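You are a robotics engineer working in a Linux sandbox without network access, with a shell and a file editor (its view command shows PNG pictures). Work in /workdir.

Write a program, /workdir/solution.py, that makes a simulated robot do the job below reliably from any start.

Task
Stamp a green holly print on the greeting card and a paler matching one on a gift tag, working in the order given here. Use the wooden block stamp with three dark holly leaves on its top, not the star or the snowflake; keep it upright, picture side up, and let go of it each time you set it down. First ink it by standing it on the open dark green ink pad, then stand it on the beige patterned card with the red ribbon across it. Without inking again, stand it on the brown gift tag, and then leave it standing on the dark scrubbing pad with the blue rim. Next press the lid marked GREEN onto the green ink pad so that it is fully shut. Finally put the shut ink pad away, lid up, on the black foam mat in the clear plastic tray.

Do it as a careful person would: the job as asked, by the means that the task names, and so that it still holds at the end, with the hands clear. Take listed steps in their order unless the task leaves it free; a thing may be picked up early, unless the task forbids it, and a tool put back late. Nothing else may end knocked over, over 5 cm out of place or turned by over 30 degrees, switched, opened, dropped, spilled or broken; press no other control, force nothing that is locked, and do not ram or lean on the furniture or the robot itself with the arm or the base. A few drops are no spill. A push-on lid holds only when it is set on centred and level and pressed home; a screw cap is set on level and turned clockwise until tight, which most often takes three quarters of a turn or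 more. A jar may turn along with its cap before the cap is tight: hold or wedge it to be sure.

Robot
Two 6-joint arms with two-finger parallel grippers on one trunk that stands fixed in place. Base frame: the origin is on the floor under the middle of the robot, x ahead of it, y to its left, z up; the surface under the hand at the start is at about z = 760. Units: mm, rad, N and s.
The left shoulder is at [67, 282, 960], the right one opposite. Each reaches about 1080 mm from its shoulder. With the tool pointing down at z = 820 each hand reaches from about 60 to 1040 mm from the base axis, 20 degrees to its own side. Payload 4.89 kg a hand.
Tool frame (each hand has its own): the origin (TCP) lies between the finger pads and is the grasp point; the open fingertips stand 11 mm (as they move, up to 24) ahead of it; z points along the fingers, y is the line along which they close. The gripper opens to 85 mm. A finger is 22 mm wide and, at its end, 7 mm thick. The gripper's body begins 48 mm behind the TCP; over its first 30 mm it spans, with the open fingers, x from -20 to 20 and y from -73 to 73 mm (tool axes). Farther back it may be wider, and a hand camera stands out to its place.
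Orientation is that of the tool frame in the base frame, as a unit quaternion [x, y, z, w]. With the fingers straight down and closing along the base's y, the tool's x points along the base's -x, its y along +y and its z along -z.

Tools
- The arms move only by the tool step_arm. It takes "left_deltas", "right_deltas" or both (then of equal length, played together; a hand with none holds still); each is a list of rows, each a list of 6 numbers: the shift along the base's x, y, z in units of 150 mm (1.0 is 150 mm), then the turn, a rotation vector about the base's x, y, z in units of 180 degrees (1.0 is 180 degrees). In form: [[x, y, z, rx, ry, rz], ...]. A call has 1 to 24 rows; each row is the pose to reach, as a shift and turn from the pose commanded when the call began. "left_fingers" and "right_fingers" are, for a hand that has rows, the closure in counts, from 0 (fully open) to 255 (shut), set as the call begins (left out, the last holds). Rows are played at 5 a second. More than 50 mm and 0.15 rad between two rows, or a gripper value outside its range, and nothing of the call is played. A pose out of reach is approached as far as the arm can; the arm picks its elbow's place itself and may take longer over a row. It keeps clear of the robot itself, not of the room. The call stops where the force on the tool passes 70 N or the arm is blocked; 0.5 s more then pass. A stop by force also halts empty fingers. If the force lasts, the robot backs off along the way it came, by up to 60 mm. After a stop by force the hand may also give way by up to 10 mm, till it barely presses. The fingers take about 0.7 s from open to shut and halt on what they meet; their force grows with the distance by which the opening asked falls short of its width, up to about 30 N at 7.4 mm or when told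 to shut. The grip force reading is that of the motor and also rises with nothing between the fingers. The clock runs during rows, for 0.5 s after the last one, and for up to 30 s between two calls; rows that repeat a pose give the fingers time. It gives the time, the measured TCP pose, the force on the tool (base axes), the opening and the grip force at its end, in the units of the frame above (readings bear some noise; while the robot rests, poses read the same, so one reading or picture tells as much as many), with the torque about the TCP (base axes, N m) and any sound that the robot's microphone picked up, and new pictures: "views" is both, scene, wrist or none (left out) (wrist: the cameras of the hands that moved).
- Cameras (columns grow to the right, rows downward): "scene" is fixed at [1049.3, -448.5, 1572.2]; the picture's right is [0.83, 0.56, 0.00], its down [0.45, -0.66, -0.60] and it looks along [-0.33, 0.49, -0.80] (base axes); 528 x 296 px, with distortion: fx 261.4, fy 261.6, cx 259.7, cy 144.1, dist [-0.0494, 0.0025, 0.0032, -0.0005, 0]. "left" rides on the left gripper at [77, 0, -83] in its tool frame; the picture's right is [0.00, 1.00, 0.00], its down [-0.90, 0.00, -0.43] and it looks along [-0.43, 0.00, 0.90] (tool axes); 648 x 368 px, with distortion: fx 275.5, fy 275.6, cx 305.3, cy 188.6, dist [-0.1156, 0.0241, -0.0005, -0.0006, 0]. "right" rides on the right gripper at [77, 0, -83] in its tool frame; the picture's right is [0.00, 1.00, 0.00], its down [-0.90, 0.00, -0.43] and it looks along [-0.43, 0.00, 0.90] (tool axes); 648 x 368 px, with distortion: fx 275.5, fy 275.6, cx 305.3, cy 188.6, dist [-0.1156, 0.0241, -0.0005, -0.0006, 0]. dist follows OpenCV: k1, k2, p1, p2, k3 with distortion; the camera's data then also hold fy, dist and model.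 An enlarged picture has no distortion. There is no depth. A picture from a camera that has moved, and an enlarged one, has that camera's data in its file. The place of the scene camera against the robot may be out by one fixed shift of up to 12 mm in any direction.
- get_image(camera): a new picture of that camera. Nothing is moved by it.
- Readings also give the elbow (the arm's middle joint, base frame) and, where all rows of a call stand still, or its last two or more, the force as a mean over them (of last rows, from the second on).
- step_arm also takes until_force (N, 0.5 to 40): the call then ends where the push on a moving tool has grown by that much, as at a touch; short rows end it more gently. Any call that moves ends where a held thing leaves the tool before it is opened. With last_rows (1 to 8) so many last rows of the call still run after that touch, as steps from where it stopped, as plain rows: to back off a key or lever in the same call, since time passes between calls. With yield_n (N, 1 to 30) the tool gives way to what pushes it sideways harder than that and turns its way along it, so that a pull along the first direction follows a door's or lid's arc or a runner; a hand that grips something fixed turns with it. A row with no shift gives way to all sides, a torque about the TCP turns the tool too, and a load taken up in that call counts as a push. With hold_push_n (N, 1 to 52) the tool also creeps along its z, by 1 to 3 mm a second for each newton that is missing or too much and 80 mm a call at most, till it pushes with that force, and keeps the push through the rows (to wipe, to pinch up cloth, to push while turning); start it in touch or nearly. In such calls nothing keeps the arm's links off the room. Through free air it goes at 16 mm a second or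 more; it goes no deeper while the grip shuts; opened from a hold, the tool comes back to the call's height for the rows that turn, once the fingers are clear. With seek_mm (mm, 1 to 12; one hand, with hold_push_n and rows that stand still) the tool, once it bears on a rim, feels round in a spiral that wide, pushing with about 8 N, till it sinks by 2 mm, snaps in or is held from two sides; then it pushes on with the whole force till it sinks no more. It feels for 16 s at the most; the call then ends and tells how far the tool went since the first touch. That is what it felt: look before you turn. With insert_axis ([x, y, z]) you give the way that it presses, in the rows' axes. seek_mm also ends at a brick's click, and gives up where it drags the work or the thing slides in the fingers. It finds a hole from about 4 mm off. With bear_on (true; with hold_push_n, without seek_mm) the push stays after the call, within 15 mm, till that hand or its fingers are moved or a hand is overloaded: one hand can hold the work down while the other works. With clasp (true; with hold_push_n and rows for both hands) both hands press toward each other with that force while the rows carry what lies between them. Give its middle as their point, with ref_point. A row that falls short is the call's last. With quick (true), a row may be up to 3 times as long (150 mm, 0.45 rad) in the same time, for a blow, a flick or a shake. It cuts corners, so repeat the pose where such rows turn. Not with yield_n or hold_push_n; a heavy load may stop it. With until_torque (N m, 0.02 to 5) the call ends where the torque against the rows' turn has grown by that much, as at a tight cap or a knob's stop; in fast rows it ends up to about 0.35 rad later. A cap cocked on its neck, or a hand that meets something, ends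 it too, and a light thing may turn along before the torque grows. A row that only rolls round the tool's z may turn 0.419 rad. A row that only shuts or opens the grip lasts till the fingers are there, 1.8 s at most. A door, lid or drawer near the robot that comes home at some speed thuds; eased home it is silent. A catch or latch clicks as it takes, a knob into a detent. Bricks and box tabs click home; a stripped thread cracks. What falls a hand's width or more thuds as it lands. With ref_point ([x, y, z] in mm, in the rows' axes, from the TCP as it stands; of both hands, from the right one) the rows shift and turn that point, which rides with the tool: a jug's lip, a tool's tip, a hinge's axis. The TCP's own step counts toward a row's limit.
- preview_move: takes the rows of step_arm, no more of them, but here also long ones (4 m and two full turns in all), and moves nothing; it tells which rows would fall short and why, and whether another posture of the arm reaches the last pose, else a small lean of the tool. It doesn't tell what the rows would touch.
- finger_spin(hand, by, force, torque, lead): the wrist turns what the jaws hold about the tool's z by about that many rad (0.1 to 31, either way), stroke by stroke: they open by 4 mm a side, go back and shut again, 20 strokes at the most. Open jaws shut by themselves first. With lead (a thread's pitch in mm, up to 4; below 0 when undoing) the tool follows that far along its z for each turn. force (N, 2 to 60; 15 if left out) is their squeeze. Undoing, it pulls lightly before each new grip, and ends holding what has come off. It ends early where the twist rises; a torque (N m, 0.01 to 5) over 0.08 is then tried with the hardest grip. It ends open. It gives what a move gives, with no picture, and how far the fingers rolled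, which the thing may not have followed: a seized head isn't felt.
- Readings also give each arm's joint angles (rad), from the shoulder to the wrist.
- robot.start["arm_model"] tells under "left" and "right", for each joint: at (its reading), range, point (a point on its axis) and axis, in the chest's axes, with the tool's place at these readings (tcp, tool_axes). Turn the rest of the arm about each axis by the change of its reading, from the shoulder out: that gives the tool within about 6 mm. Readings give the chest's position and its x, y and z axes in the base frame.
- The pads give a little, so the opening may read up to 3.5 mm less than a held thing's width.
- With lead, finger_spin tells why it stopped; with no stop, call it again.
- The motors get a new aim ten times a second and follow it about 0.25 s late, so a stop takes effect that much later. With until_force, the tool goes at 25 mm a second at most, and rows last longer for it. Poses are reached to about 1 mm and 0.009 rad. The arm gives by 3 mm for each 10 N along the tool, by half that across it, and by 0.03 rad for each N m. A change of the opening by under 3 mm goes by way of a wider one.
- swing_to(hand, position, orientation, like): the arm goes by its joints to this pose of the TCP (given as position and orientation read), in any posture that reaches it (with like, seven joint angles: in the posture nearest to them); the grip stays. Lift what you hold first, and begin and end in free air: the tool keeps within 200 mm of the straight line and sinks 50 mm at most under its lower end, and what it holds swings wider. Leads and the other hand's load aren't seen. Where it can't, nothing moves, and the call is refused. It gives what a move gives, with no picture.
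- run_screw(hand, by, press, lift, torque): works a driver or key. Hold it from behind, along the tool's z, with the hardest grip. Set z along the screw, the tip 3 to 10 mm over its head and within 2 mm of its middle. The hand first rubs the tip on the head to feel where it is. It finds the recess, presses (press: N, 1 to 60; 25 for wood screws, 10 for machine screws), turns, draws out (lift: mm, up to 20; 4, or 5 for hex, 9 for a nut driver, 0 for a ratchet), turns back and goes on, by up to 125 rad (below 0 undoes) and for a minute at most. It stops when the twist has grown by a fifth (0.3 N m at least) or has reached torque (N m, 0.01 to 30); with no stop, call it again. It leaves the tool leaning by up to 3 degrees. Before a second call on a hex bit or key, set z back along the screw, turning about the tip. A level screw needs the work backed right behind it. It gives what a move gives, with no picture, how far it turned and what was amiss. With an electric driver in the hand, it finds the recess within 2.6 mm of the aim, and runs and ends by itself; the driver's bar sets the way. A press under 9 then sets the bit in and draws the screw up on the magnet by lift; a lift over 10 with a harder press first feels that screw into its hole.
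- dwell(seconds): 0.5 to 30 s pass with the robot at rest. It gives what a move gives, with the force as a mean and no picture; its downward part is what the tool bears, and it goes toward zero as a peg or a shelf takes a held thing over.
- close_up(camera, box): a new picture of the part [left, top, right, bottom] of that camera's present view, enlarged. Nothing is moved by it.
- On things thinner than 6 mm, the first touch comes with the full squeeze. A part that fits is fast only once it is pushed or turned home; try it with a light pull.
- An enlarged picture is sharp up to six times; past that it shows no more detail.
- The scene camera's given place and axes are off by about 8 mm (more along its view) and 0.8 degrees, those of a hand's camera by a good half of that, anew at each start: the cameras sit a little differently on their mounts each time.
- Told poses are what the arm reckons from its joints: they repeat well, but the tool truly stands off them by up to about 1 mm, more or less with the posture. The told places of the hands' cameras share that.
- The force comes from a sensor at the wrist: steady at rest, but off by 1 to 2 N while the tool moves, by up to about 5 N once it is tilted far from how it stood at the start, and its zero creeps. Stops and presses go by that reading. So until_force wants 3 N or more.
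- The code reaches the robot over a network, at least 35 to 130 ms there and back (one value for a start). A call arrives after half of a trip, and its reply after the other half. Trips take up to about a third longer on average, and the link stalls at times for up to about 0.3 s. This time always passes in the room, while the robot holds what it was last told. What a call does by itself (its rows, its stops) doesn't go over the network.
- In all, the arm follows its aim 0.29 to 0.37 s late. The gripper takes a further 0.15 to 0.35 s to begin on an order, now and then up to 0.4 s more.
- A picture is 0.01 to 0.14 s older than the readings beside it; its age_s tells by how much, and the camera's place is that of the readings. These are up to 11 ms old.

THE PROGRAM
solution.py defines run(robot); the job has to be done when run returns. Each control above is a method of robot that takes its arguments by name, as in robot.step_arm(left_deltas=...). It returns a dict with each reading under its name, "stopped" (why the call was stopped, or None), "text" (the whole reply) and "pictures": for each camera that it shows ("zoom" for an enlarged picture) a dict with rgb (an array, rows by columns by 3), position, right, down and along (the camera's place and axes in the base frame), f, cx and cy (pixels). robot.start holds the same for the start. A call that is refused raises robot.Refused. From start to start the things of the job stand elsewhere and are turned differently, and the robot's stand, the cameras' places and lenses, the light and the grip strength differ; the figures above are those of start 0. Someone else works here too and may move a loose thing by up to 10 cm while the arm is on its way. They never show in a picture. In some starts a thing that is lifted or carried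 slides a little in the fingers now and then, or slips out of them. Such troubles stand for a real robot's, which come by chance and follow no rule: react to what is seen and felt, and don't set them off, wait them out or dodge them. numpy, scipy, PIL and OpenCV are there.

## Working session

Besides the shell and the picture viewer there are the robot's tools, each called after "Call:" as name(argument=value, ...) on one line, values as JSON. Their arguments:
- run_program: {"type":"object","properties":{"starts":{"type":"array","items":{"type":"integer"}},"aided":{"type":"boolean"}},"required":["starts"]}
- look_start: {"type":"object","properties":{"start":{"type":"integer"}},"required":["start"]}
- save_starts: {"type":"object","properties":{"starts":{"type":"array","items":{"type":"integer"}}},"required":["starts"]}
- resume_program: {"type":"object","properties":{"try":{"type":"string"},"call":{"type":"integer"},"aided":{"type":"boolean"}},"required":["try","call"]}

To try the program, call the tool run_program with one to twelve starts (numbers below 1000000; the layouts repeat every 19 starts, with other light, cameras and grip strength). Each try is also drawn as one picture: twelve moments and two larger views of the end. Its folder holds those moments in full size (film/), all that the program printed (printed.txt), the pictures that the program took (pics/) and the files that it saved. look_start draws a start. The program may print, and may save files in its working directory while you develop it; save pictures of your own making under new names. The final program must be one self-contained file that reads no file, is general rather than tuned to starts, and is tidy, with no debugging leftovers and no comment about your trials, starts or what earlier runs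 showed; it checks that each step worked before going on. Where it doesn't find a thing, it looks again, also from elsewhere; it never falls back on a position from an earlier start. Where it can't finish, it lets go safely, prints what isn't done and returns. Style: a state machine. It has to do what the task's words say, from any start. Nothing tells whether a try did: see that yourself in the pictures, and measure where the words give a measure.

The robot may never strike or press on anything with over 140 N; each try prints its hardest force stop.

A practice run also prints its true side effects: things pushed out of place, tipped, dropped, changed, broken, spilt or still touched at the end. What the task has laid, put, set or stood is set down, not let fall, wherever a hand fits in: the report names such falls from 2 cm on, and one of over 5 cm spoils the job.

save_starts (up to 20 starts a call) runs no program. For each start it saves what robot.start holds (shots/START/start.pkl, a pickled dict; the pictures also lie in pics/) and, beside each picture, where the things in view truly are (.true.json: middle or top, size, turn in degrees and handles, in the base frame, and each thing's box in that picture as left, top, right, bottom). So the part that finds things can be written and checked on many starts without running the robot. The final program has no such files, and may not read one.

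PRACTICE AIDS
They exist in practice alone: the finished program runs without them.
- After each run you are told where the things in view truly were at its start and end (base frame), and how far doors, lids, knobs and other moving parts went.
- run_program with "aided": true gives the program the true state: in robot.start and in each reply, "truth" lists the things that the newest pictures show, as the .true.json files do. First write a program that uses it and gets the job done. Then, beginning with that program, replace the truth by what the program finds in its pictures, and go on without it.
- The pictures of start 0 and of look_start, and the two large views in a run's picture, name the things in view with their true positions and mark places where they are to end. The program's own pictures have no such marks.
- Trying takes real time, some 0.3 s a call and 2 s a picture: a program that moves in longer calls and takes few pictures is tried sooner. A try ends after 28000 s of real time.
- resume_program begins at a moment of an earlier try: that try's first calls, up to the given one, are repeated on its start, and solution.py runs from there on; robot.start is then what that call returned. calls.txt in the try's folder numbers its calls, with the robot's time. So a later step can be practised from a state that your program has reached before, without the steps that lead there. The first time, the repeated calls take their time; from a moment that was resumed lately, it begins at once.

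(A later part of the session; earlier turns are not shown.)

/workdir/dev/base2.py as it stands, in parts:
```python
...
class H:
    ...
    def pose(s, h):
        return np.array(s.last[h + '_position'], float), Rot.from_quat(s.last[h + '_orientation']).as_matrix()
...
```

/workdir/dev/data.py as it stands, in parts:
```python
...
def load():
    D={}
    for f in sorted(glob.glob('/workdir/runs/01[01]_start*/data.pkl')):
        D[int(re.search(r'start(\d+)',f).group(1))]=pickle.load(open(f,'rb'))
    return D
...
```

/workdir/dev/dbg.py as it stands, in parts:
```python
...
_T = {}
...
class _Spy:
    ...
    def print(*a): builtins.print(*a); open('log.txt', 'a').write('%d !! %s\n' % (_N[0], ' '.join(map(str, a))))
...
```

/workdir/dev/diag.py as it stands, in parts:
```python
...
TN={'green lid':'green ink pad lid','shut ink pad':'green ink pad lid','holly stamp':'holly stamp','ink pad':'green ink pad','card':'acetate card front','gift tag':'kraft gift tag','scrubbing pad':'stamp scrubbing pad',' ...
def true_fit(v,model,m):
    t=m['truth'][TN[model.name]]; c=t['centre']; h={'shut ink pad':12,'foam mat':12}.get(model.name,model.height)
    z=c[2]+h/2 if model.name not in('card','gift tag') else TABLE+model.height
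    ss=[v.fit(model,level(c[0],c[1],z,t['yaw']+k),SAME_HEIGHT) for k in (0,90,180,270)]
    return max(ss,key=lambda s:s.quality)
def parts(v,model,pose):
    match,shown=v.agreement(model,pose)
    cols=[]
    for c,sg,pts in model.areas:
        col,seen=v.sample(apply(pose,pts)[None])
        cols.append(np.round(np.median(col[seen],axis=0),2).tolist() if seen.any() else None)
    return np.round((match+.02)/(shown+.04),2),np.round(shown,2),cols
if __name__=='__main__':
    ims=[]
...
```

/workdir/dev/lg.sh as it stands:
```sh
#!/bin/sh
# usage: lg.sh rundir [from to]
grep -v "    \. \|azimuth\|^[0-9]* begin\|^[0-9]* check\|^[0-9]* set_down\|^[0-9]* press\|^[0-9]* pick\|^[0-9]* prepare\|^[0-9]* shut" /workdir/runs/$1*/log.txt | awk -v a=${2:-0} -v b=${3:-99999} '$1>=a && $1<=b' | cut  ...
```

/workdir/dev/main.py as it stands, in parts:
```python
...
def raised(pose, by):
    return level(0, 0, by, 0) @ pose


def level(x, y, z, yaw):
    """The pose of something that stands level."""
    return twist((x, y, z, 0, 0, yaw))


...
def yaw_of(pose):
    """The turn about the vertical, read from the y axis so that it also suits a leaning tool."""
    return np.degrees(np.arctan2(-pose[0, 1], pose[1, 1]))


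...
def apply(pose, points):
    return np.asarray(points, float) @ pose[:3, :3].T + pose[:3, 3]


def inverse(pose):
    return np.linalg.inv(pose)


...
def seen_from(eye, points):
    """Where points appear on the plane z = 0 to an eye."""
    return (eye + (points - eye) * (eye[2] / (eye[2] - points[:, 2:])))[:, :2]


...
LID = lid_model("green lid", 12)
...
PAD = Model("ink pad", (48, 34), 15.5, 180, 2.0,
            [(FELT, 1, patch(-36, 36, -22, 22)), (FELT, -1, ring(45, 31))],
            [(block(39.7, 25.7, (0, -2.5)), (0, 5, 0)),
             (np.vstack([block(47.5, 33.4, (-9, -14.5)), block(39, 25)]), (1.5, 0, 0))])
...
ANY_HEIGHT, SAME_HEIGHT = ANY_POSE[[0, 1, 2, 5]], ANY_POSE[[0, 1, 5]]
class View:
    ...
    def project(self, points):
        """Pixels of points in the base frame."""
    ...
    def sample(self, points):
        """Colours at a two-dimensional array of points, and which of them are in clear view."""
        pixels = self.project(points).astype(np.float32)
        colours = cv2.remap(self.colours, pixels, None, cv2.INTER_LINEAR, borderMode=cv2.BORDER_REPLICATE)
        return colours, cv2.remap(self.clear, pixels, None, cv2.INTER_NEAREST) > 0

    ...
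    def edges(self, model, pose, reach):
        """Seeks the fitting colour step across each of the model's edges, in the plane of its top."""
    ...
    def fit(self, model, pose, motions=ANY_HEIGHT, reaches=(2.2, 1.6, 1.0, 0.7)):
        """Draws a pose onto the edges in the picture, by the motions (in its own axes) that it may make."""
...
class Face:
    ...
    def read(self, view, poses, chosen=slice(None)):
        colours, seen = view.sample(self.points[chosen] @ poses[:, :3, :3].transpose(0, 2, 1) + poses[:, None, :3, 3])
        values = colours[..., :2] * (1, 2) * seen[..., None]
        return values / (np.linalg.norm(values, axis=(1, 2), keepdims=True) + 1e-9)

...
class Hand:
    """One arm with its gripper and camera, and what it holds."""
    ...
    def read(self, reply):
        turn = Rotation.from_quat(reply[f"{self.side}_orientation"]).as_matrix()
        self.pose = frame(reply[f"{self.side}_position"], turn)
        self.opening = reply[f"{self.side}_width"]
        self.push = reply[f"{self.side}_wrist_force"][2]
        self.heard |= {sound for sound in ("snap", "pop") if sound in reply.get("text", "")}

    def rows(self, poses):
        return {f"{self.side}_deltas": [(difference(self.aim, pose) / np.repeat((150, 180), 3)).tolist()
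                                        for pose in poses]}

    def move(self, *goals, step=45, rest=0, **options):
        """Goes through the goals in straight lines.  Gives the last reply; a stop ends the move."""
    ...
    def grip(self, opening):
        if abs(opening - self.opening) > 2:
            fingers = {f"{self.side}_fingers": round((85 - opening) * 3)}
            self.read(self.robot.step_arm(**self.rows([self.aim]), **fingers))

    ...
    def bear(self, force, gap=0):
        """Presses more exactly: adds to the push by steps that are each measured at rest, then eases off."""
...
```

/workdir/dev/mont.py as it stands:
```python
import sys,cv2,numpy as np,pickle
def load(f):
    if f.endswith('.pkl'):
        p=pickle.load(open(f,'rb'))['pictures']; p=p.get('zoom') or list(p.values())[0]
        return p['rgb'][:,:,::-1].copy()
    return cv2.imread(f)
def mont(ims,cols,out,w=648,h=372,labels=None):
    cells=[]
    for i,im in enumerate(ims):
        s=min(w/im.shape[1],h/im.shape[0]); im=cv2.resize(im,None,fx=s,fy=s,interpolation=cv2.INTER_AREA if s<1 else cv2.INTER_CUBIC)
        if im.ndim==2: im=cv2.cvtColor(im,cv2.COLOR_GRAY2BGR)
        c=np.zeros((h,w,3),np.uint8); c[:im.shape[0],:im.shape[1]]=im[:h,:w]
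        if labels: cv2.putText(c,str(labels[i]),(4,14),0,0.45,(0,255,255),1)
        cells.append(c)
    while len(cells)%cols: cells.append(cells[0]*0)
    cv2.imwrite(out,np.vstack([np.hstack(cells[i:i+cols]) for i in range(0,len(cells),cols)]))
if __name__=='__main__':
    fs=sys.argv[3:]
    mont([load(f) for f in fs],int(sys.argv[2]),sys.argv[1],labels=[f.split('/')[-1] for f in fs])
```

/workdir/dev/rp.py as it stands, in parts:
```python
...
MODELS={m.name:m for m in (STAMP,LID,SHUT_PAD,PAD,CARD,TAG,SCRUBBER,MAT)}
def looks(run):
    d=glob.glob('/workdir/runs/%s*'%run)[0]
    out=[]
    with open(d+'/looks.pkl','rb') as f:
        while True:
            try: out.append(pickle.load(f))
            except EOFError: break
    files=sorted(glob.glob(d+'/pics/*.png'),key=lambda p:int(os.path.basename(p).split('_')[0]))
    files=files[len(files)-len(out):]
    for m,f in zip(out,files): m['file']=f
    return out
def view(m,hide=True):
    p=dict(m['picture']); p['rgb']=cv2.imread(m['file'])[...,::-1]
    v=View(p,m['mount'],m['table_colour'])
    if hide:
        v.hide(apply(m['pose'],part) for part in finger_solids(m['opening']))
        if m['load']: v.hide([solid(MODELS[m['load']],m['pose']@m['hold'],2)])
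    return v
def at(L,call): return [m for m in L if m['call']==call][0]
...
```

View /workdir/view/a.png

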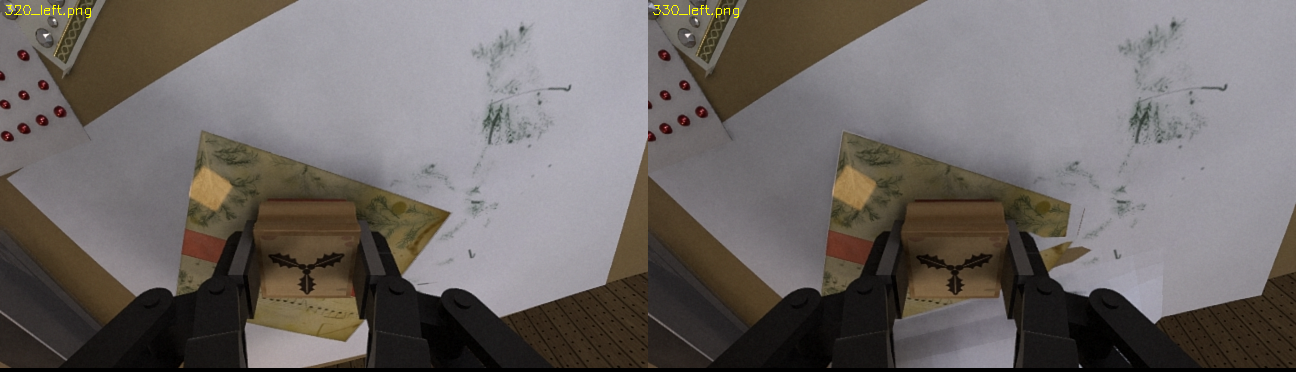

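Call:
resume_program(try="026_start44", call=125, aided=true)

```text
start 44: the program ran to its end; ended at 163 s after 34 calls; force stops 0; side effects: holly stamp is still touched; picture: runs/029_start44/film.png
truly, at the start (base frame, mm): holly stamp middle [794.0, 319.0, 772.0], turned 42.0 degrees; green ink pad middle [943.0, 233.0, 768.0], turned -29.0 degrees; acetate card front middle [895.0, -32.0, 761.0], turned -137.0 degrees; kraft gift tag middle [720.0, 80.0, 760.0], turned 0.0 degrees; stamp scrubbing pad middle [641.0, 53.0, 767.0], turned 96.0 degrees; black foam stamping mat middle [855.0, -235.0, 770.0], turned -103.0 degrees; embossing machine crank middle [775.0, 606.0, 906.0], turned to 0.0 degrees (shut 0.0, open 360.0); felt ink blender middle [582.0, 400.0, 793.0], turned -90.0 degrees; stamping platform lid middle [730.0, 440.0, 780.0], turned to -0.2 degrees (shut 0.0, open 115.0); greeting cling stamp middle [725.0, 440.0, 775.0], turned -90.0 degrees; stamping platform middle [730.0, 440.0, 772.0], turned -90.0 degrees; eraser middle [580.0, 490.0, 766.0], turned -70.0 degrees; cream gift tag middle [585.0, -90.0, 760.0], turned 7.0 degrees; pearl sticker sheet middle [749.0, -108.0, 760.0], turned -100.0 degrees; snowflake stamp middle [450.0, 400.0, 772.0], turned -90.0 degrees; white card blank middle [603.0, -335.0, 760.0], turned 1.0 degrees
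truly, at the end (base frame, mm): holly stamp middle [874.0, -19.0, 773.0], turned 62.0 degrees; green ink pad middle [942.0, 232.0, 768.0], turned -29.0 degrees; acetate card front middle [896.0, -36.0, 761.0], turned -137.0 degrees; kraft gift tag middle [720.0, 80.0, 760.0], turned 0.0 degrees; stamp scrubbing pad middle [641.0, 53.0, 767.0], turned 96.0 degrees; black foam stamping mat middle [855.0, -235.0, 770.0], turned -103.0 degrees; scrap card sheet middle [896.0, 0.0, 790.0], turned -92.0 degrees; red pearl sticker middle [776.0, -81.0, 762.0], turned -90.0 degrees; gold border sticker middle [753.0, -35.0, 761.0], turned -72.0 degrees; red pearl sticker middle [775.0, -91.0, 762.0], turned -90.0 degrees; red pearl sticker middle [766.0, -78.0, 762.0], turned -90.0 degrees; silver gem sticker middle [753.0, -57.0, 761.0], turned -70.0 degrees; silver gem sticker middle [755.0, -64.0, 761.0], turned -90.0 degrees; silver gem sticker middle [748.0, -41.0, 761.0], turned -30.0 degrees; silver gem sticker middle [749.0, -50.0, 761.0], turned -50.0 degrees; red pearl sticker middle [764.0, -89.0, 762.0], turned -90.0 degrees
truly, parts that move: embossing machine crank turns from 0 (shut) to 360 (open) degrees: 0 at the start, 0 to 0 on the way, 0 at the end; stamping platform lid turns from 0 (shut) to 115 (open) degrees: -0.2 at the start, -0.2 to -0.2 on the way, -0.2 at the end
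ok down 4 F 8.0 z 809.9 896.0 4.0 895.0 -32.0 874.0 -15.0
ok down 8 F 14.1 z 809.8 896.0 4.0 895.0 -32.0 874.0 -15.0
ok down 12 F 21.8 z 809.8 896.0 4.0 895.0 -32.0 874.0 -15.0
ok down 16 F 27.3 z 809.8 896.0 4.0 895.0 -32.0 874.0 -15.0
ok down 20 F 34.2 z 809.8 896.0 4.0 895.0 -32.0 874.0 -15.0
ok down 26 F 43.9 z 809.7 896.0 4.0 895.0 -32.0 874.0 -15.0
ok down 32 F 53.9 z 809.7 896.0 4.0 895.0 -32.0 874.0 -15.0
ok free F -0.2 z 811.2 896.0 4.0 895.0 -32.0 874.0 -15.0
ok wiggle 4 (0, 5) F 8.2 z 810.1 897.0 4.0 896.0 -31.0 875.0 -14.0
ok wiggle 4 (0, -5) F 10.4 z 809.9 896.0 2.0 895.0 -33.0 874.0 -17.0
ok wiggle 4 (5, 0) F 10.5 z 809.9 896.0 2.0 895.0 -33.0 874.0 -17.0
ok wiggle 4 (-5, 0) F 17.4 z 809.8 896.0 1.0 894.0 -34.0 873.0 -17.0
ok wiggle 8 (0, 5) F 23.5 z 809.7 897.0 2.0 896.0 -33.0 874.0 -16.0
GLITCH wiggle 8 (0, -5) F 26.7 z 810.0 896.0 0.0 896.0 -36.0 874.0 -19.0
```

```bash
cd /workdir; cat > dev/exp_sheet.py <<'E'

def run(robot):
    spy=_Spy(robot); h=Hand(spy,'left'); rng=np.random.default_rng(1)
    base=h.aim; out=[]
    def show(tag):
        spy.get_image(camera='left')
        s,c=_T['scrap card sheet'],_T['acetate card front']
        bad=s['foot_top_z'][1]>761 or c['tilt']>0 or abs(c['centre'][0]-895)+abs(c['centre'][1]+32)>35
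        if bad: print('GLITCH',tag,s['centre'],s['foot_top_z'],c['centre'],c['yaw'],c['tilt'])
        return bad,c['centre'][:2]
    for k in range(130):
        d=(1,-1,2,-2,-1,1,-2,2)[k%8]*rng.uniform(.6,1.2)
        h.move(base@level(0,d,0,rng.uniform(-1,1)),rest=1)
        z=h.pose[2,3]
        r=robot.step_arm(**h.rows([h.aim]),left_fingers=141); h.read(r)
        if k<3: print('gentle',h.opening,r['left_grip_force'],h.push,h.pose[2,3]-z)
        h.move(raised(h.aim,7)); r=robot.step_arm(**h.rows([h.aim]),left_fingers=255); h.read(r)
        if k<3: print('full',h.opening,r['left_grip_force'],h.push)
        h.move(raised(base,6),rest=1)
        h.bear(9.5,6); h.grip(53)
        if k%5==4:
            bad,c=show(k); out.append('%d,%d'%tuple(c))
            if bad: break
    print(k,' '.join(out))
E
cat dev/main.py dev/dbg.py dev/exp_sheet.py > solution.py
```

```text
(no output)
```

Call:
resume_program(try="026_start44", call=125, aided=true)

```text
start 44: the program ran to its end; ended at 1727 s after 1264 calls; force stops 0; side effects: none; picture: runs/030_start44/film.png
truly, at the start (base frame, mm): holly stamp middle [794.0, 319.0, 772.0], turned 42.0 degrees; green ink pad middle [943.0, 233.0, 768.0], turned -29.0 degrees; acetate card front middle [895.0, -32.0, 761.0], turned -137.0 degrees; kraft gift tag middle [720.0, 80.0, 760.0], turned 0.0 degrees; stamp scrubbing pad middle [641.0, 53.0, 767.0], turned 96.0 degrees; black foam stamping mat middle [855.0, -235.0, 770.0], turned -103.0 degrees; embossing machine crank middle [775.0, 606.0, 906.0], turned to 0.0 degrees (shut 0.0, open 360.0); felt ink blender middle [582.0, 400.0, 793.0], turned -90.0 degrees; stamping platform lid middle [730.0, 440.0, 780.0], turned to -0.2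 degrees (shut 0.0, open 115.0); greeting cling stamp middle [725.0, 440.0, 775.0], turned -90.0 degrees; stamping platform middle [730.0, 440.0, 772.0], turned -90.0 degrees; eraser middle [580.0, 490.0, 766.0], turned -70.0 degrees; cream gift tag middle [585.0, -90.0, 760.0], turned 7.0 degrees; pearl sticker sheet middle [749.0, -108.0, 760.0], turned -100.0 degrees; snowflake stamp middle [450.0, 400.0, 772.0], turned -90.0 degrees; white card blank middle [603.0, -335.0, 760.0], turned 1.0 degrees
truly, at the end (base frame, mm): holly stamp middle [900.0, -29.0, 773.0], turned 62.0 degrees; green ink pad middle [942.0, 232.0, 768.0], turned -29.0 degrees; acetate card front middle [909.0, -54.0, 761.0], turned -139.0 degrees; kraft gift tag middle [720.0, 80.0, 760.0], turned 0.0 degrees; stamp scrubbing pad middle [641.0, 53.0, 767.0], turned 96.0 degrees; black foam stamping mat middle [855.0, -235.0, 770.0], turned -103.0 degrees; scrap card sheet middle [911.0, -9.0, 760.0], turned -92.0 degrees; red pearl sticker middle [777.0, -80.0, 762.0], turned -89.0 degrees; gold border sticker middle [753.0, -34.0, 761.0], turned -71.0 degrees; red pearl sticker middle [775.0, -90.0, 762.0], turned -89.0 degrees; red pearl sticker middle [766.0, -77.0, 761.0], turned -89.0 degrees; silver gem sticker middle [753.0, -55.0, 761.0], turned -69.0 degrees; silver gem sticker middle [755.0, -62.0, 761.0], turned -89.0 degrees; silver gem sticker middle [748.0, -49.0, 761.0], turned -49.0 degrees; red pearl sticker middle [765.0, -88.0, 761.0], turned -89.0 degrees; red pearl sticker middle [774.0, -101.0, 762.0], turned -89.0 degrees
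truly, parts that move: embossing machine crank turns from 0 (shut) to 360 (open) degrees: 0 at the start, 0 to 0 on the way, 0 at the end; stamping platform lid turns from 0 (shut) to 115 (open) degrees: -0.2 at the start, -0.2 to -0.2 on the way, -0.2 at the end
gentle 40.0 6.5 -0.3 -0.10000000000002274
full 40.0 35.2 -0.6
gentle 40.0 6.2 -0.3 0.20000000000004547
full 40.0 35.0 -1.0
gentle 40.0 6.6 -0.5 -0.10000000000002274
full 40.0 34.9 -0.8
GLITCH 124 [911.0, -9.0, 760.0] [760.0, 760.0] [909.0, -54.0, 761.0] -139.0 0
124 895,-33 895,-32 895,-33 896,-32 896,-33 896,-35 898,-33 898,-36 899,-36 900,-35 901,-37 903,-36 903,-36 903,-38 904,-39 903,-43 904,-44 904,-45 904,-48 905,-49 906,-49 907,-50 907,-50 908,-52 909,-54
```

```bash
cd /workdir; W=130 dev/lg.sh 026_start44 215 296 | grep -v "recover\|carry\|Setback"; grep mount runs/026_start44/log.txt | head -1| cut -c1-330; python3 - <<'E'
import sys; sys.path.insert(0,'dev')
from rp import *
L=looks('026_start44')
for m in L:
    if 238<m['call']<296 and m['load']: 
        t=m['truth']; print(m['call'],t['green ink pad']['centre'],t['green ink pad']['yaw'],t['green ink pad lid']['centre'],t['green ink pad lid']['yaw'],m['pose'][:3,3])
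E
```

```text
215   pressed bring the ink pad within reach of both hands early 0.00 tilt 0.25 t=207.7
219   still ink pad [-0.37 0.09 -0.06] q 0.90 shown 1.00 tilt 0.00 err [-1.56 -1.13] 0.3
224   spot ink pad [542.4 182.8 775.5] 155.33 q 0.83 shown 1.00 dz -0.03 tilt 0.00 err [-1.59 -1.16] 0.3
228   spot green lid [799.0 208.2 772.0] -90.12 q 0.92 shown 1.00 dz -0.24 tilt 0.00 err [-0.97 -1.77] -0.1
234   still green lid [0.28 0.24 0.02] q 0.64 shown 1.00 tilt 0.00 err [-0.69 -1.53] -0.1
238   hold green lid q 0.67 vs centred [-0.13 -0.71 -0.10] err [-0.63 -1.66] -0.1
240   slide [0.02 -0.03 0.06] like 0.99 err [-0.65 -1.93 -0.37] tilt 0.2 true 0
243   slide [0.02 -0.03 0.07] like 0.98 err [-0.20 -2.28 0.23] tilt 0.3 true 1
246   still ink pad [-0.02 0.00 -0.02] q 0.74 shown 0.40 tilt 0.00 err [-1.61 -1.16] 0.3
249   slide [0.02 -0.02 0.05] like 0.98 err [0.25 -2.15 0.32] tilt 0.1 true 0
250   touch early 3.10 err [0.47 -1.25] 0.5
252   slide [0.02 -0.02 0.06] like 0.98 err [0.17 -2.15 0.12] tilt 0.1 true 0
255   slide [0.01 -0.01 0.06] like 0.98 err [0.28 -2.16 0.11] tilt 0.1 true 0
258   still ink pad [-1.37 0.91 0.16] q 0.75 shown 0.45 tilt 0.00 err [-0.98 -1.25] 0.5
261   slide [0.01 -0.00 0.05] like 0.98 err [0.66 -1.25 -0.39] tilt 0.1 true 0
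262   touch early 3.60 err [-0.22 -1.35] 0.5
264   slide [0.01 -0.01 0.04] like 0.98 err [-0.35 -1.55 -0.39] tilt 0.1 true 0
267   slide [0.01 -0.02 0.06] like 0.98 err [0.07 -1.65 -0.28] tilt 0.1 true 0
270   still ink pad [0.10 -0.07 0.02] q 0.77 shown 0.40 tilt 0.00 err [-0.89 -1.33] 0.5
273   slide [0.01 -0.01 0.05] like 0.98 err [0.48 -1.86 -0.09] tilt 0.1 true 0
277   touch early 3.30 err [-0.11 -1.27] 0.5
279   slide [0.01 -0.01 0.04] like 0.98 err [-0.17 -2.32 -0.38] tilt 0.2 true 0
282   slide [0.02 -0.02 0.06] like 0.98 err [-0.08 -2.11 -0.38] tilt 0.2 true 0
285   still ink pad [0.13 -0.01 -0.02] q 0.75 shown 0.45 tilt 0.00 err [-0.76 -1.34] 0.5
288   slide [0.00 0.00 0.05] like 0.98 err [0.04 -1.92 0.30] tilt 0.2 true 0
289   touch early 1.10 err [0.66 -1.93] 0.5
290   snap {'snap'} 0.00
294   still shut ink pad [-0.75 0.19 -0.17] q 0.67 shown 1.00 tilt 0.00 err [-0.10 -0.74] 0.3
296 survey put the ink pad on the foam mat
23 mount [-0.82 0.51 2.07 -0.39 0.01 -0.19] [('green', 8, 0.9, 'err [-0.71 -1.79] -0.1'), ('scrub', 2, 0.9, 'err [-1.06 -1.31] 0.5'), ('ink p', 2, 0.92, 'err [-1.42 -1.71] -0.3'), ('card', 2, 0.9, 'err [-0.81 -2.02] 0.0'), ('holly', 3, 0.87, 'err [-0.72 -1.52] 0.3'), ('gift ', 3, 0.89, 'err [-1.13 -1.92] -0.5')]
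240 [544.0, 184.0, 768.0] -25.0 [799.0, 210.0, 804.0] -90.0 [799.1 208.  817.1]
243 [544.0, 184.0, 768.0] -25.0 [542.0, 185.0, 804.0] -25.0 [542.2 183.3 817.7]
245 [544.0, 184.0, 768.0] -25.0 [578.0, 167.0, 804.0] -25.0 [578.3 166.2 817. ]
246 [544.0, 184.0, 768.0] -25.0 [578.0, 167.0, 804.0] -25.0 [578.3 166.2 817. ]
249 [544.0, 184.0, 768.0] -25.0 [542.0, 185.0, 779.0] -25.0 [542.6 183.5 792.8]
252 [542.0, 185.0, 768.0] -25.0 [542.0, 185.0, 804.0] -25.0 [542.5 183.5 817.6]
255 [542.0, 185.0, 768.0] -25.0 [542.0, 185.0, 804.0] -25.0 [542.6 183.5 817.6]
257 [542.0, 185.0, 768.0] -25.0 [578.0, 168.0, 804.0] -25.0 [578.2 167.  817.5]
258 [542.0, 185.0, 768.0] -25.0 [578.0, 168.0, 804.0] -25.0 [578.2 167.  817.5]
261 [542.0, 185.0, 768.0] -25.0 [540.0, 185.0, 780.0] -25.0 [541.  184.4 793.1]
264 [542.0, 185.0, 768.0] -25.0 [541.0, 185.0, 804.0] -25.0 [541.  184.1 817.1]
267 [542.0, 185.0, 768.0] -25.0 [540.0, 186.0, 804.0] -25.0 [540.4 185.  817.2]
269 [542.0, 185.0, 768.0] -25.0 [575.0, 169.0, 804.0] -25.0 [575.5 168.  817.1]
270 [542.0, 185.0, 768.0] -25.0 [575.0, 169.0, 804.0] -25.0 [575.5 168.  817.1]
273 [542.0, 185.0, 768.0] -25.0 [539.0, 186.0, 779.0] -25.0 [539.8 184.8 792.4]
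279 [542.0, 185.0, 768.0] -25.0 [540.0, 186.0, 804.0] -25.0 [540.2 184.3 817.1]
282 [542.0, 185.0, 768.0] -25.0 [542.0, 185.0, 804.0] -25.0 [542.3 183.5 817.1]
284 [542.0, 185.0, 768.0] -25.0 [578.0, 168.0, 804.0] -25.0 [578.1 166.8 817.3]
285 [542.0, 185.0, 768.0] -25.0 [578.0, 168.0, 804.0] -25.0 [578.1 166.8 817.3]
288 [542.0, 185.0, 768.0] -25.0 [542.0, 185.0, 779.0] -25.0 [542.4 183.7 792.8]
```

```bash
cd /workdir; cat > /tmp/rel.py <<'E'
import sys; sys.path.insert(0,'/workdir/dev')
from diag import *
import re
R=[]
for d in sorted(glob.glob('/workdir/runs/02[156]_*')):
    run=os.path.basename(d); t=open(d+'/log.txt').read(); L=looks(run)
    c_touch=int(re.search(r'(\d+)   touch early',t)[1])
    c_hold=[int(c) for c in re.findall(r'(\d+)   hold green lid',t) if int(c)<c_touch][-1]
    c_pad=[int(c) for c in re.findall(r'(\d+)   still ink pad',t) if int(c)<c_touch][-1]
    mh,mp=at(L,c_hold),at(L,c_pad)
    near=[m for m in L if c_pad-4<=m['call']<=c_touch and m['load']]
    vh,vp=view(mh,False),view(mp)
    lid=true_fit(vh,LID,mh); lid=vh.fit(LID,raised(lid.pose,772-lid.pose[2,3]),SAME_HEIGHT)
    pad=true_fit(vp,PAD,mp); pad=vp.fit(PAD,raised(pad.pose,775.5-pad.pose[2,3]),SAME_HEIGHT)
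    lid2=vh.fit(LID,lid.pose); pad2=vp.fit(PAD,pad.pose)
    ax=level(0,0,0,yaw_of(mp['pose']))[:2,:2]
    def lerr(s): return np.mean([(m['pose']@inverse(mh['pose'])@s.pose)[:2,3]-m['truth']['green ink pad lid']['centre'][:2] for m in near],axis=0)@ax
    def perr(s): return (s.pose[:2,3]-mp['truth']['green ink pad']['centre'][:2])@ax
    row=[*(lerr(lid)-perr(pad)),*(lerr(lid2)-perr(pad)),*(lerr(lid2)-perr(pad2)),lid2.pose[2,3]-772,pad2.pose[2,3]-775.5]
    R.append(row); print(run.ljust(12),' '.join('%5.1f'%x for x in row))
print('mean        ',' '.join('%5.1f'%x for x in np.mean(R,0))); print('std         ',' '.join('%5.2f'%x for x in np.std(R,0)))
E
python3 /tmp/rel.py
```

```text
021_start19   -0.0  -0.1  -0.2  -0.1  -0.2  -0.1   0.1  -0.0
021_start2     1.2  -0.1   1.0  -0.1   1.0  -0.1   0.2   0.6
021_start5     0.5   0.1   0.7   0.2   0.7   0.2  -0.2  -0.2
025_start19    0.0   0.5  -0.1   0.5  -0.1   0.5   0.2  -0.1
025_start2     1.2  -0.4   0.8  -0.4   0.8  -0.4   0.4   0.4
025_start8     0.4   1.1   0.6   1.1   0.6   1.0  -0.3  -0.4
025_start9     0.7  -0.6   0.6  -0.6   0.7  -0.6   0.1  -0.4
026_start10    1.5  -0.1   1.4  -0.1   1.4  -0.1   0.1   0.1
026_start11    0.2  -0.4   0.1  -0.4   0.1  -0.4   0.1  -0.3
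026_start39    0.2  -0.1   0.4  -0.1   0.4  -0.1  -0.3  -0.3
026_start41    0.5  -0.3   0.7  -0.3   0.7  -0.3  -0.3   0.1
026_start42    1.1  -0.4   1.2  -0.4   1.2  -0.4  -0.2  -0.4
026_start44    1.8   0.0   1.7   0.0   1.7   0.0   0.1  -0.1
026_start45    0.9   0.9   0.8   0.9   0.8   0.9   0.0   0.3
mean           0.7   0.0   0.7   0.0   0.7   0.0   0.0  -0.1
std           0.55  0.47  0.52  0.47  0.51  0.46  0.21  0.30
```

```bash
cd /workdir; cat > /tmp/res.py <<'E'
import sys; sys.path.insert(0,'/workdir/dev')
from diag import *
import re
from collections import defaultdict
acc=defaultdict(list)
for d in sorted(glob.glob('/workdir/runs/02[156]_*')):
    run=os.path.basename(d); t=open(d+'/log.txt').read(); L=looks(run)
    for kind,name,model in (('spot','ink pad',PAD),('still','ink pad',PAD),('hold','green lid',LID),('spot','green lid',LID)):
      for c in re.findall(r'(\d+)   %s %s'%(kind,name),t):
        m=at(L,int(c)); v=view(m,kind!='hold'); s=true_fit(v,model,m)
        if s.quality<0.55 or m['truth'][TN[name]]['tilt']: continue
        key=kind+(' held ' if m['load'] else ' ')+name
        for i,e in enumerate(model.edges):
            if model is LID and i==1: continue
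            eye,an,no,ta,st,bl=v.edges(model._replace(edges=[e]),s.pose,1.4)
            gap=((ta-seen_from(eye,an))*no).sum(1); toeye=np.sign(eye[0])
            for lab,sel in (('near',no[:,0]*toeye>.9),('far',no[:,0]*toeye<-.9),('side',abs(no[:,1])>.9)):
                sel=sel&(st>.2)
                if sel.sum()>4 and abs(eye[0])>abs(eye[1])*2: acc[key,i,lab].append(np.median(gap[sel]))
for k in sorted(acc): print(k,len(acc[k]),'%.2f +- %.2f'%(np.mean(acc[k]),np.std(acc[k])))
E
python3 /tmp/res.py
```

```text
('hold green lid', 0, 'far') 16 0.32 +- 0.10
('hold green lid', 0, 'near') 16 -0.14 +- 0.10
('hold green lid', 0, 'side') 16 0.06 +- 0.05
('hold green lid', 2, 'far') 16 -0.37 +- 0.32
('hold green lid', 2, 'near') 16 0.55 +- 0.15
('hold green lid', 2, 'side') 16 -0.10 +- 0.07
('spot green lid', 0, 'far') 2 -0.02 +- 0.13
('spot green lid', 0, 'near') 2 -0.11 +- 0.08
('spot green lid', 0, 'side') 2 -0.03 +- 0.08
('spot green lid', 2, 'far') 2 -0.28 +- 0.03
('spot green lid', 2, 'near') 2 -0.12 +- 0.05
('spot green lid', 2, 'side') 2 0.02 +- 0.00
('spot ink pad', 0, 'far') 23 0.01 +- 0.16
('spot ink pad', 0, 'near') 23 -0.03 +- 0.08
('spot ink pad', 0, 'side') 23 0.02 +- 0.04
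('spot ink pad', 1, 'far') 23 -0.13 +- 0.09
('spot ink pad', 1, 'near') 23 -0.11 +- 0.06
('spot ink pad', 1, 'side') 23 0.02 +- 0.06
('still held ink pad', 0, 'near') 21 0.08 +- 0.07
('still held ink pad', 0, 'side') 21 -0.06 +- 0.06
('still held ink pad', 1, 'near') 21 -0.05 +- 0.03
('still held ink pad', 1, 'side') 21 -0.07 +- 0.06
('still ink pad', 0, 'far') 27 -0.71 +- 0.24
('still ink pad', 0, 'near') 27 -0.00 +- 0.22
('still ink pad', 0, 'side') 27 -0.13 +- 0.07
('still ink pad', 1, 'far') 27 0.08 +- 0.18
('still ink pad', 1, 'near') 27 -0.33 +- 0.17
('still ink pad', 1, 'side') 27 -0.15 +- 0.10
```

```bash
cd /workdir; cat > dev/stats.py <<'E'
import sys; sys.path.insert(0,'/workdir/dev')
from diag import *
from multiprocessing import Pool
def job(run):
    L=looks(run); cal={}
    for m in L:
        if abs(m['mount']).max()>0: cal[m['side']]=(m['mount'],m['table_colour'])
    out=[]; off={}
    for m in L:
        if m['side'] not in cal: continue
        m['mount'],m['table_colour']=cal[m['side']]; v=view(m); T=m['truth']
        lidz=T.get('green ink pad lid',{}).get('centre',[0,0,0]); padc=T.get('green ink pad',{}).get('centre',[9,9,9])
        shut=np.linalg.norm(np.subtract(lidz,padc))<9
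        for name,model in MODELS.items():
            t=T.get(TN[name])
            if not t or t['tilt']>1 or m['load']==name or (name in('green lid','ink pad') and shut) or (name=='shut ink pad' and not shut): continue
            if m['load'] and TN[m['load']]==TN[name]: continue
            st=T.get('holly stamp')
            if name!='holly stamp' and st and np.linalg.norm(np.subtract(st['centre'],t['centre'])[:2])<50 and st['centre'][2]<795: continue
            if name=='foam mat' and np.linalg.norm(np.subtract(padc,t['centre']))<30: continue
            p=level(*t['centre'],0)
            px=v.project(p[:3,3])
            if not(-30<px[0]<680 and -30<px[1]<400) or np.linalg.norm(p[:3,3]-v.camera[:3,3])>2.4*(v.camera[2,3]-760): continue
            s=true_fit(v,model,m)
            if s.shown<0.1 or np.linalg.norm(s.pose[:2,3]-t['centre'][:2])>4: continue
            sc,sh,_=parts(v,model,s.pose)
            cols=[v.sample(apply(s.pose,pts)[None]) for _,_,pts in model.areas]
            out.append(dict(run=run,call=m['call'],side=m['side'],name=name,q=s.quality,supp=2*s.quality-sc.min(),sc=sc,shown=sh,cols=[c[k] for c,k in cols],dist=np.linalg.norm(p[:3,3]-v.camera[:3,3]),zoom='dist' not in m['picture'],tray=name=='shut ink pad' and t['centre'][2]>785,load=m['load']))
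    return out
if __name__=='__main__':
    runs=[os.path.basename(d) for a in sys.argv[1:] for d in sorted(glob.glob('/workdir/runs/%s*'%a))]
    with Pool(2) as p: R=sum(p.map(job,runs,1),[])
    pickle.dump(R,open('/tmp/stats.pkl','wb')); print(len(R))
E
export OMP_NUM_THREADS=1 OPENBLAS_NUM_THREADS=1; time python3 dev/stats.py 021 025 026
cat > dev/stats2.py <<'E'
import sys; sys.path.insert(0,'/workdir/dev')
from rp import *
R=pickle.load(open('/tmp/stats.pkl','rb'))
P=lambda a:np.round(np.percentile(a,[1,5,50,95,99],axis=0),2)
for name,model in MODELS.items():
    S=[r for r in R if r['name']==name and r['shown'].min()>0.5]
    print(name,len(S),'supp',P([r['supp'] for r in S if not r['tray']])[:3])
    for i,(c,sg,_) in enumerate(model.areas):
        if sg<0: print('   area',i,'neg score',P([r['sc'][i] for r in S])[:3]); continue
        cast=[np.clip(np.subtract(model.areas[0][0].middle,np.median(r['cols'][0],axis=0)),(0,-.08,-.15),(1.1,.08,.15)) for r in S]
        raw=P([np.median(r['cols'][i],axis=0) for r in S]); comp=P([np.median(r['cols'][i],axis=0)+k for r,k in zip(S,cast)])
        print('   area',i,'score',P([r['sc'][i] for r in S])[:3],'raw',raw[[1,2,3]].T.tolist() if i==0 else '', 'comp' ,comp[[0,2,4]].T.tolist() if i else '')
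E
python3 dev/stats2.py | sed 's/\([0-9]\.[0-9][0-9]\)[0-9]*/\1/g'
```

```text
3578
holly stamp 601 supp [0.38 0.47 0.89]
   area 0 score [0.66 0.79 0.95] raw [[-0.14, 0.24, 0.61], [0.0, 0.03, 0.04], [-0.04, -0.01, 0.05]] comp 
   area 1 score [0.1  0.38 0.93] raw  comp [[-1.06, -0.6, 0.09], [-0.09, 0.05, 0.14], [-0.09, 0.07, 0.25]]
green lid 390 supp [0.51 0.65 0.96]
   area 0 score [0.81 0.87 0.96] raw [[0.29, 0.68, 0.82], [-0.11, -0.1, -0.09], [0.24, 0.26, 0.27]] comp 
   area 1 score [0.13 0.24 0.67] raw  comp [[-0.51, -0.35, 0.29], [-0.39, -0.33, -0.17], [-0.09, -0.04, 0.24]]
   area 2 score [0.59 0.79 0.95] raw  comp [[-0.8, -0.57, -0.08], [-0.14, -0.12, -0.09], [0.18, 0.28, 0.31]]
shut ink pad 264 supp [0.49 0.52 0.76]
   area 0 score [0.82 0.86 0.94] raw [[0.15, 0.38, 0.67], [-0.09, -0.08, -0.01], [0.12, 0.22, 0.25]] comp 
   area 1 score [-0.24  0.12  0.52] raw  comp [[-0.61, -0.3, 0.39], [-0.39, -0.34, -0.13], [-0.08, -0.03, 0.24]]
   area 2 score [0.49 0.67 0.9 ] raw  comp [[-0.79, -0.53, -0.04], [-0.17, -0.12, -0.02], [0.12, 0.29, 0.36]]
ink pad 347 supp [0.61 0.67 0.93]
   area 0 score [0.56 0.69 0.95] raw [[-0.92, -0.57, -0.4], [-0.27, -0.25, -0.16], [0.02, 0.06, 0.12]] comp 
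   area 1 neg score [0.48 0.67 0.8 ]
card 387 supp [0.63 0.84 0.98]
   area 0 score [0.73 0.76 0.81] raw [[0.26, 0.39, 0.48], [-0.07, -0.06, -0.05], [-0.07, -0.03, -0.0]] comp 
   area 1 score [0.77 0.83 0.91] raw  comp [[-0.06, 0.06, 0.19], [0.47, 0.54, 0.61], [-0.02, 0.05, 0.12]]
gift tag 387 supp [0.67 0.92 0.96]
   area 0 score [0.78 0.94 0.98] raw [[-0.16, 0.14, 0.28], [0.13, 0.14, 0.15], [-0.15, -0.11, -0.08]] comp 
   area 1 neg score [0.69 0.74 0.81]
scrubbing pad 122 supp [0.32 0.45 0.98]
   area 0 score [0.95 0.96 0.98] raw [[-0.85, -0.61, -0.48], [-0.11, -0.11, -0.1], [0.31, 0.32, 0.33]] comp 
   area 1 score [-0.18  0.04  0.62] raw  comp [[-0.33, -0.13, 0.06], [-0.35, -0.31, -0.09], [0.1, 0.36, 0.38]]
foam mat 130 supp [0.5  0.71 0.97]
   area 0 score [0.85 0.88 0.95] raw [[-0.84, -0.64, -0.52], [-0.05, -0.04, -0.03], [0.18, 0.19, 0.22]] comp 
   area 1 neg score [-0.18 -0.09  0.56]
   area 2 neg score [0.51 0.56 0.69]
real	2m32.624s
user	4m18.402s
sys	0m2.865s
```

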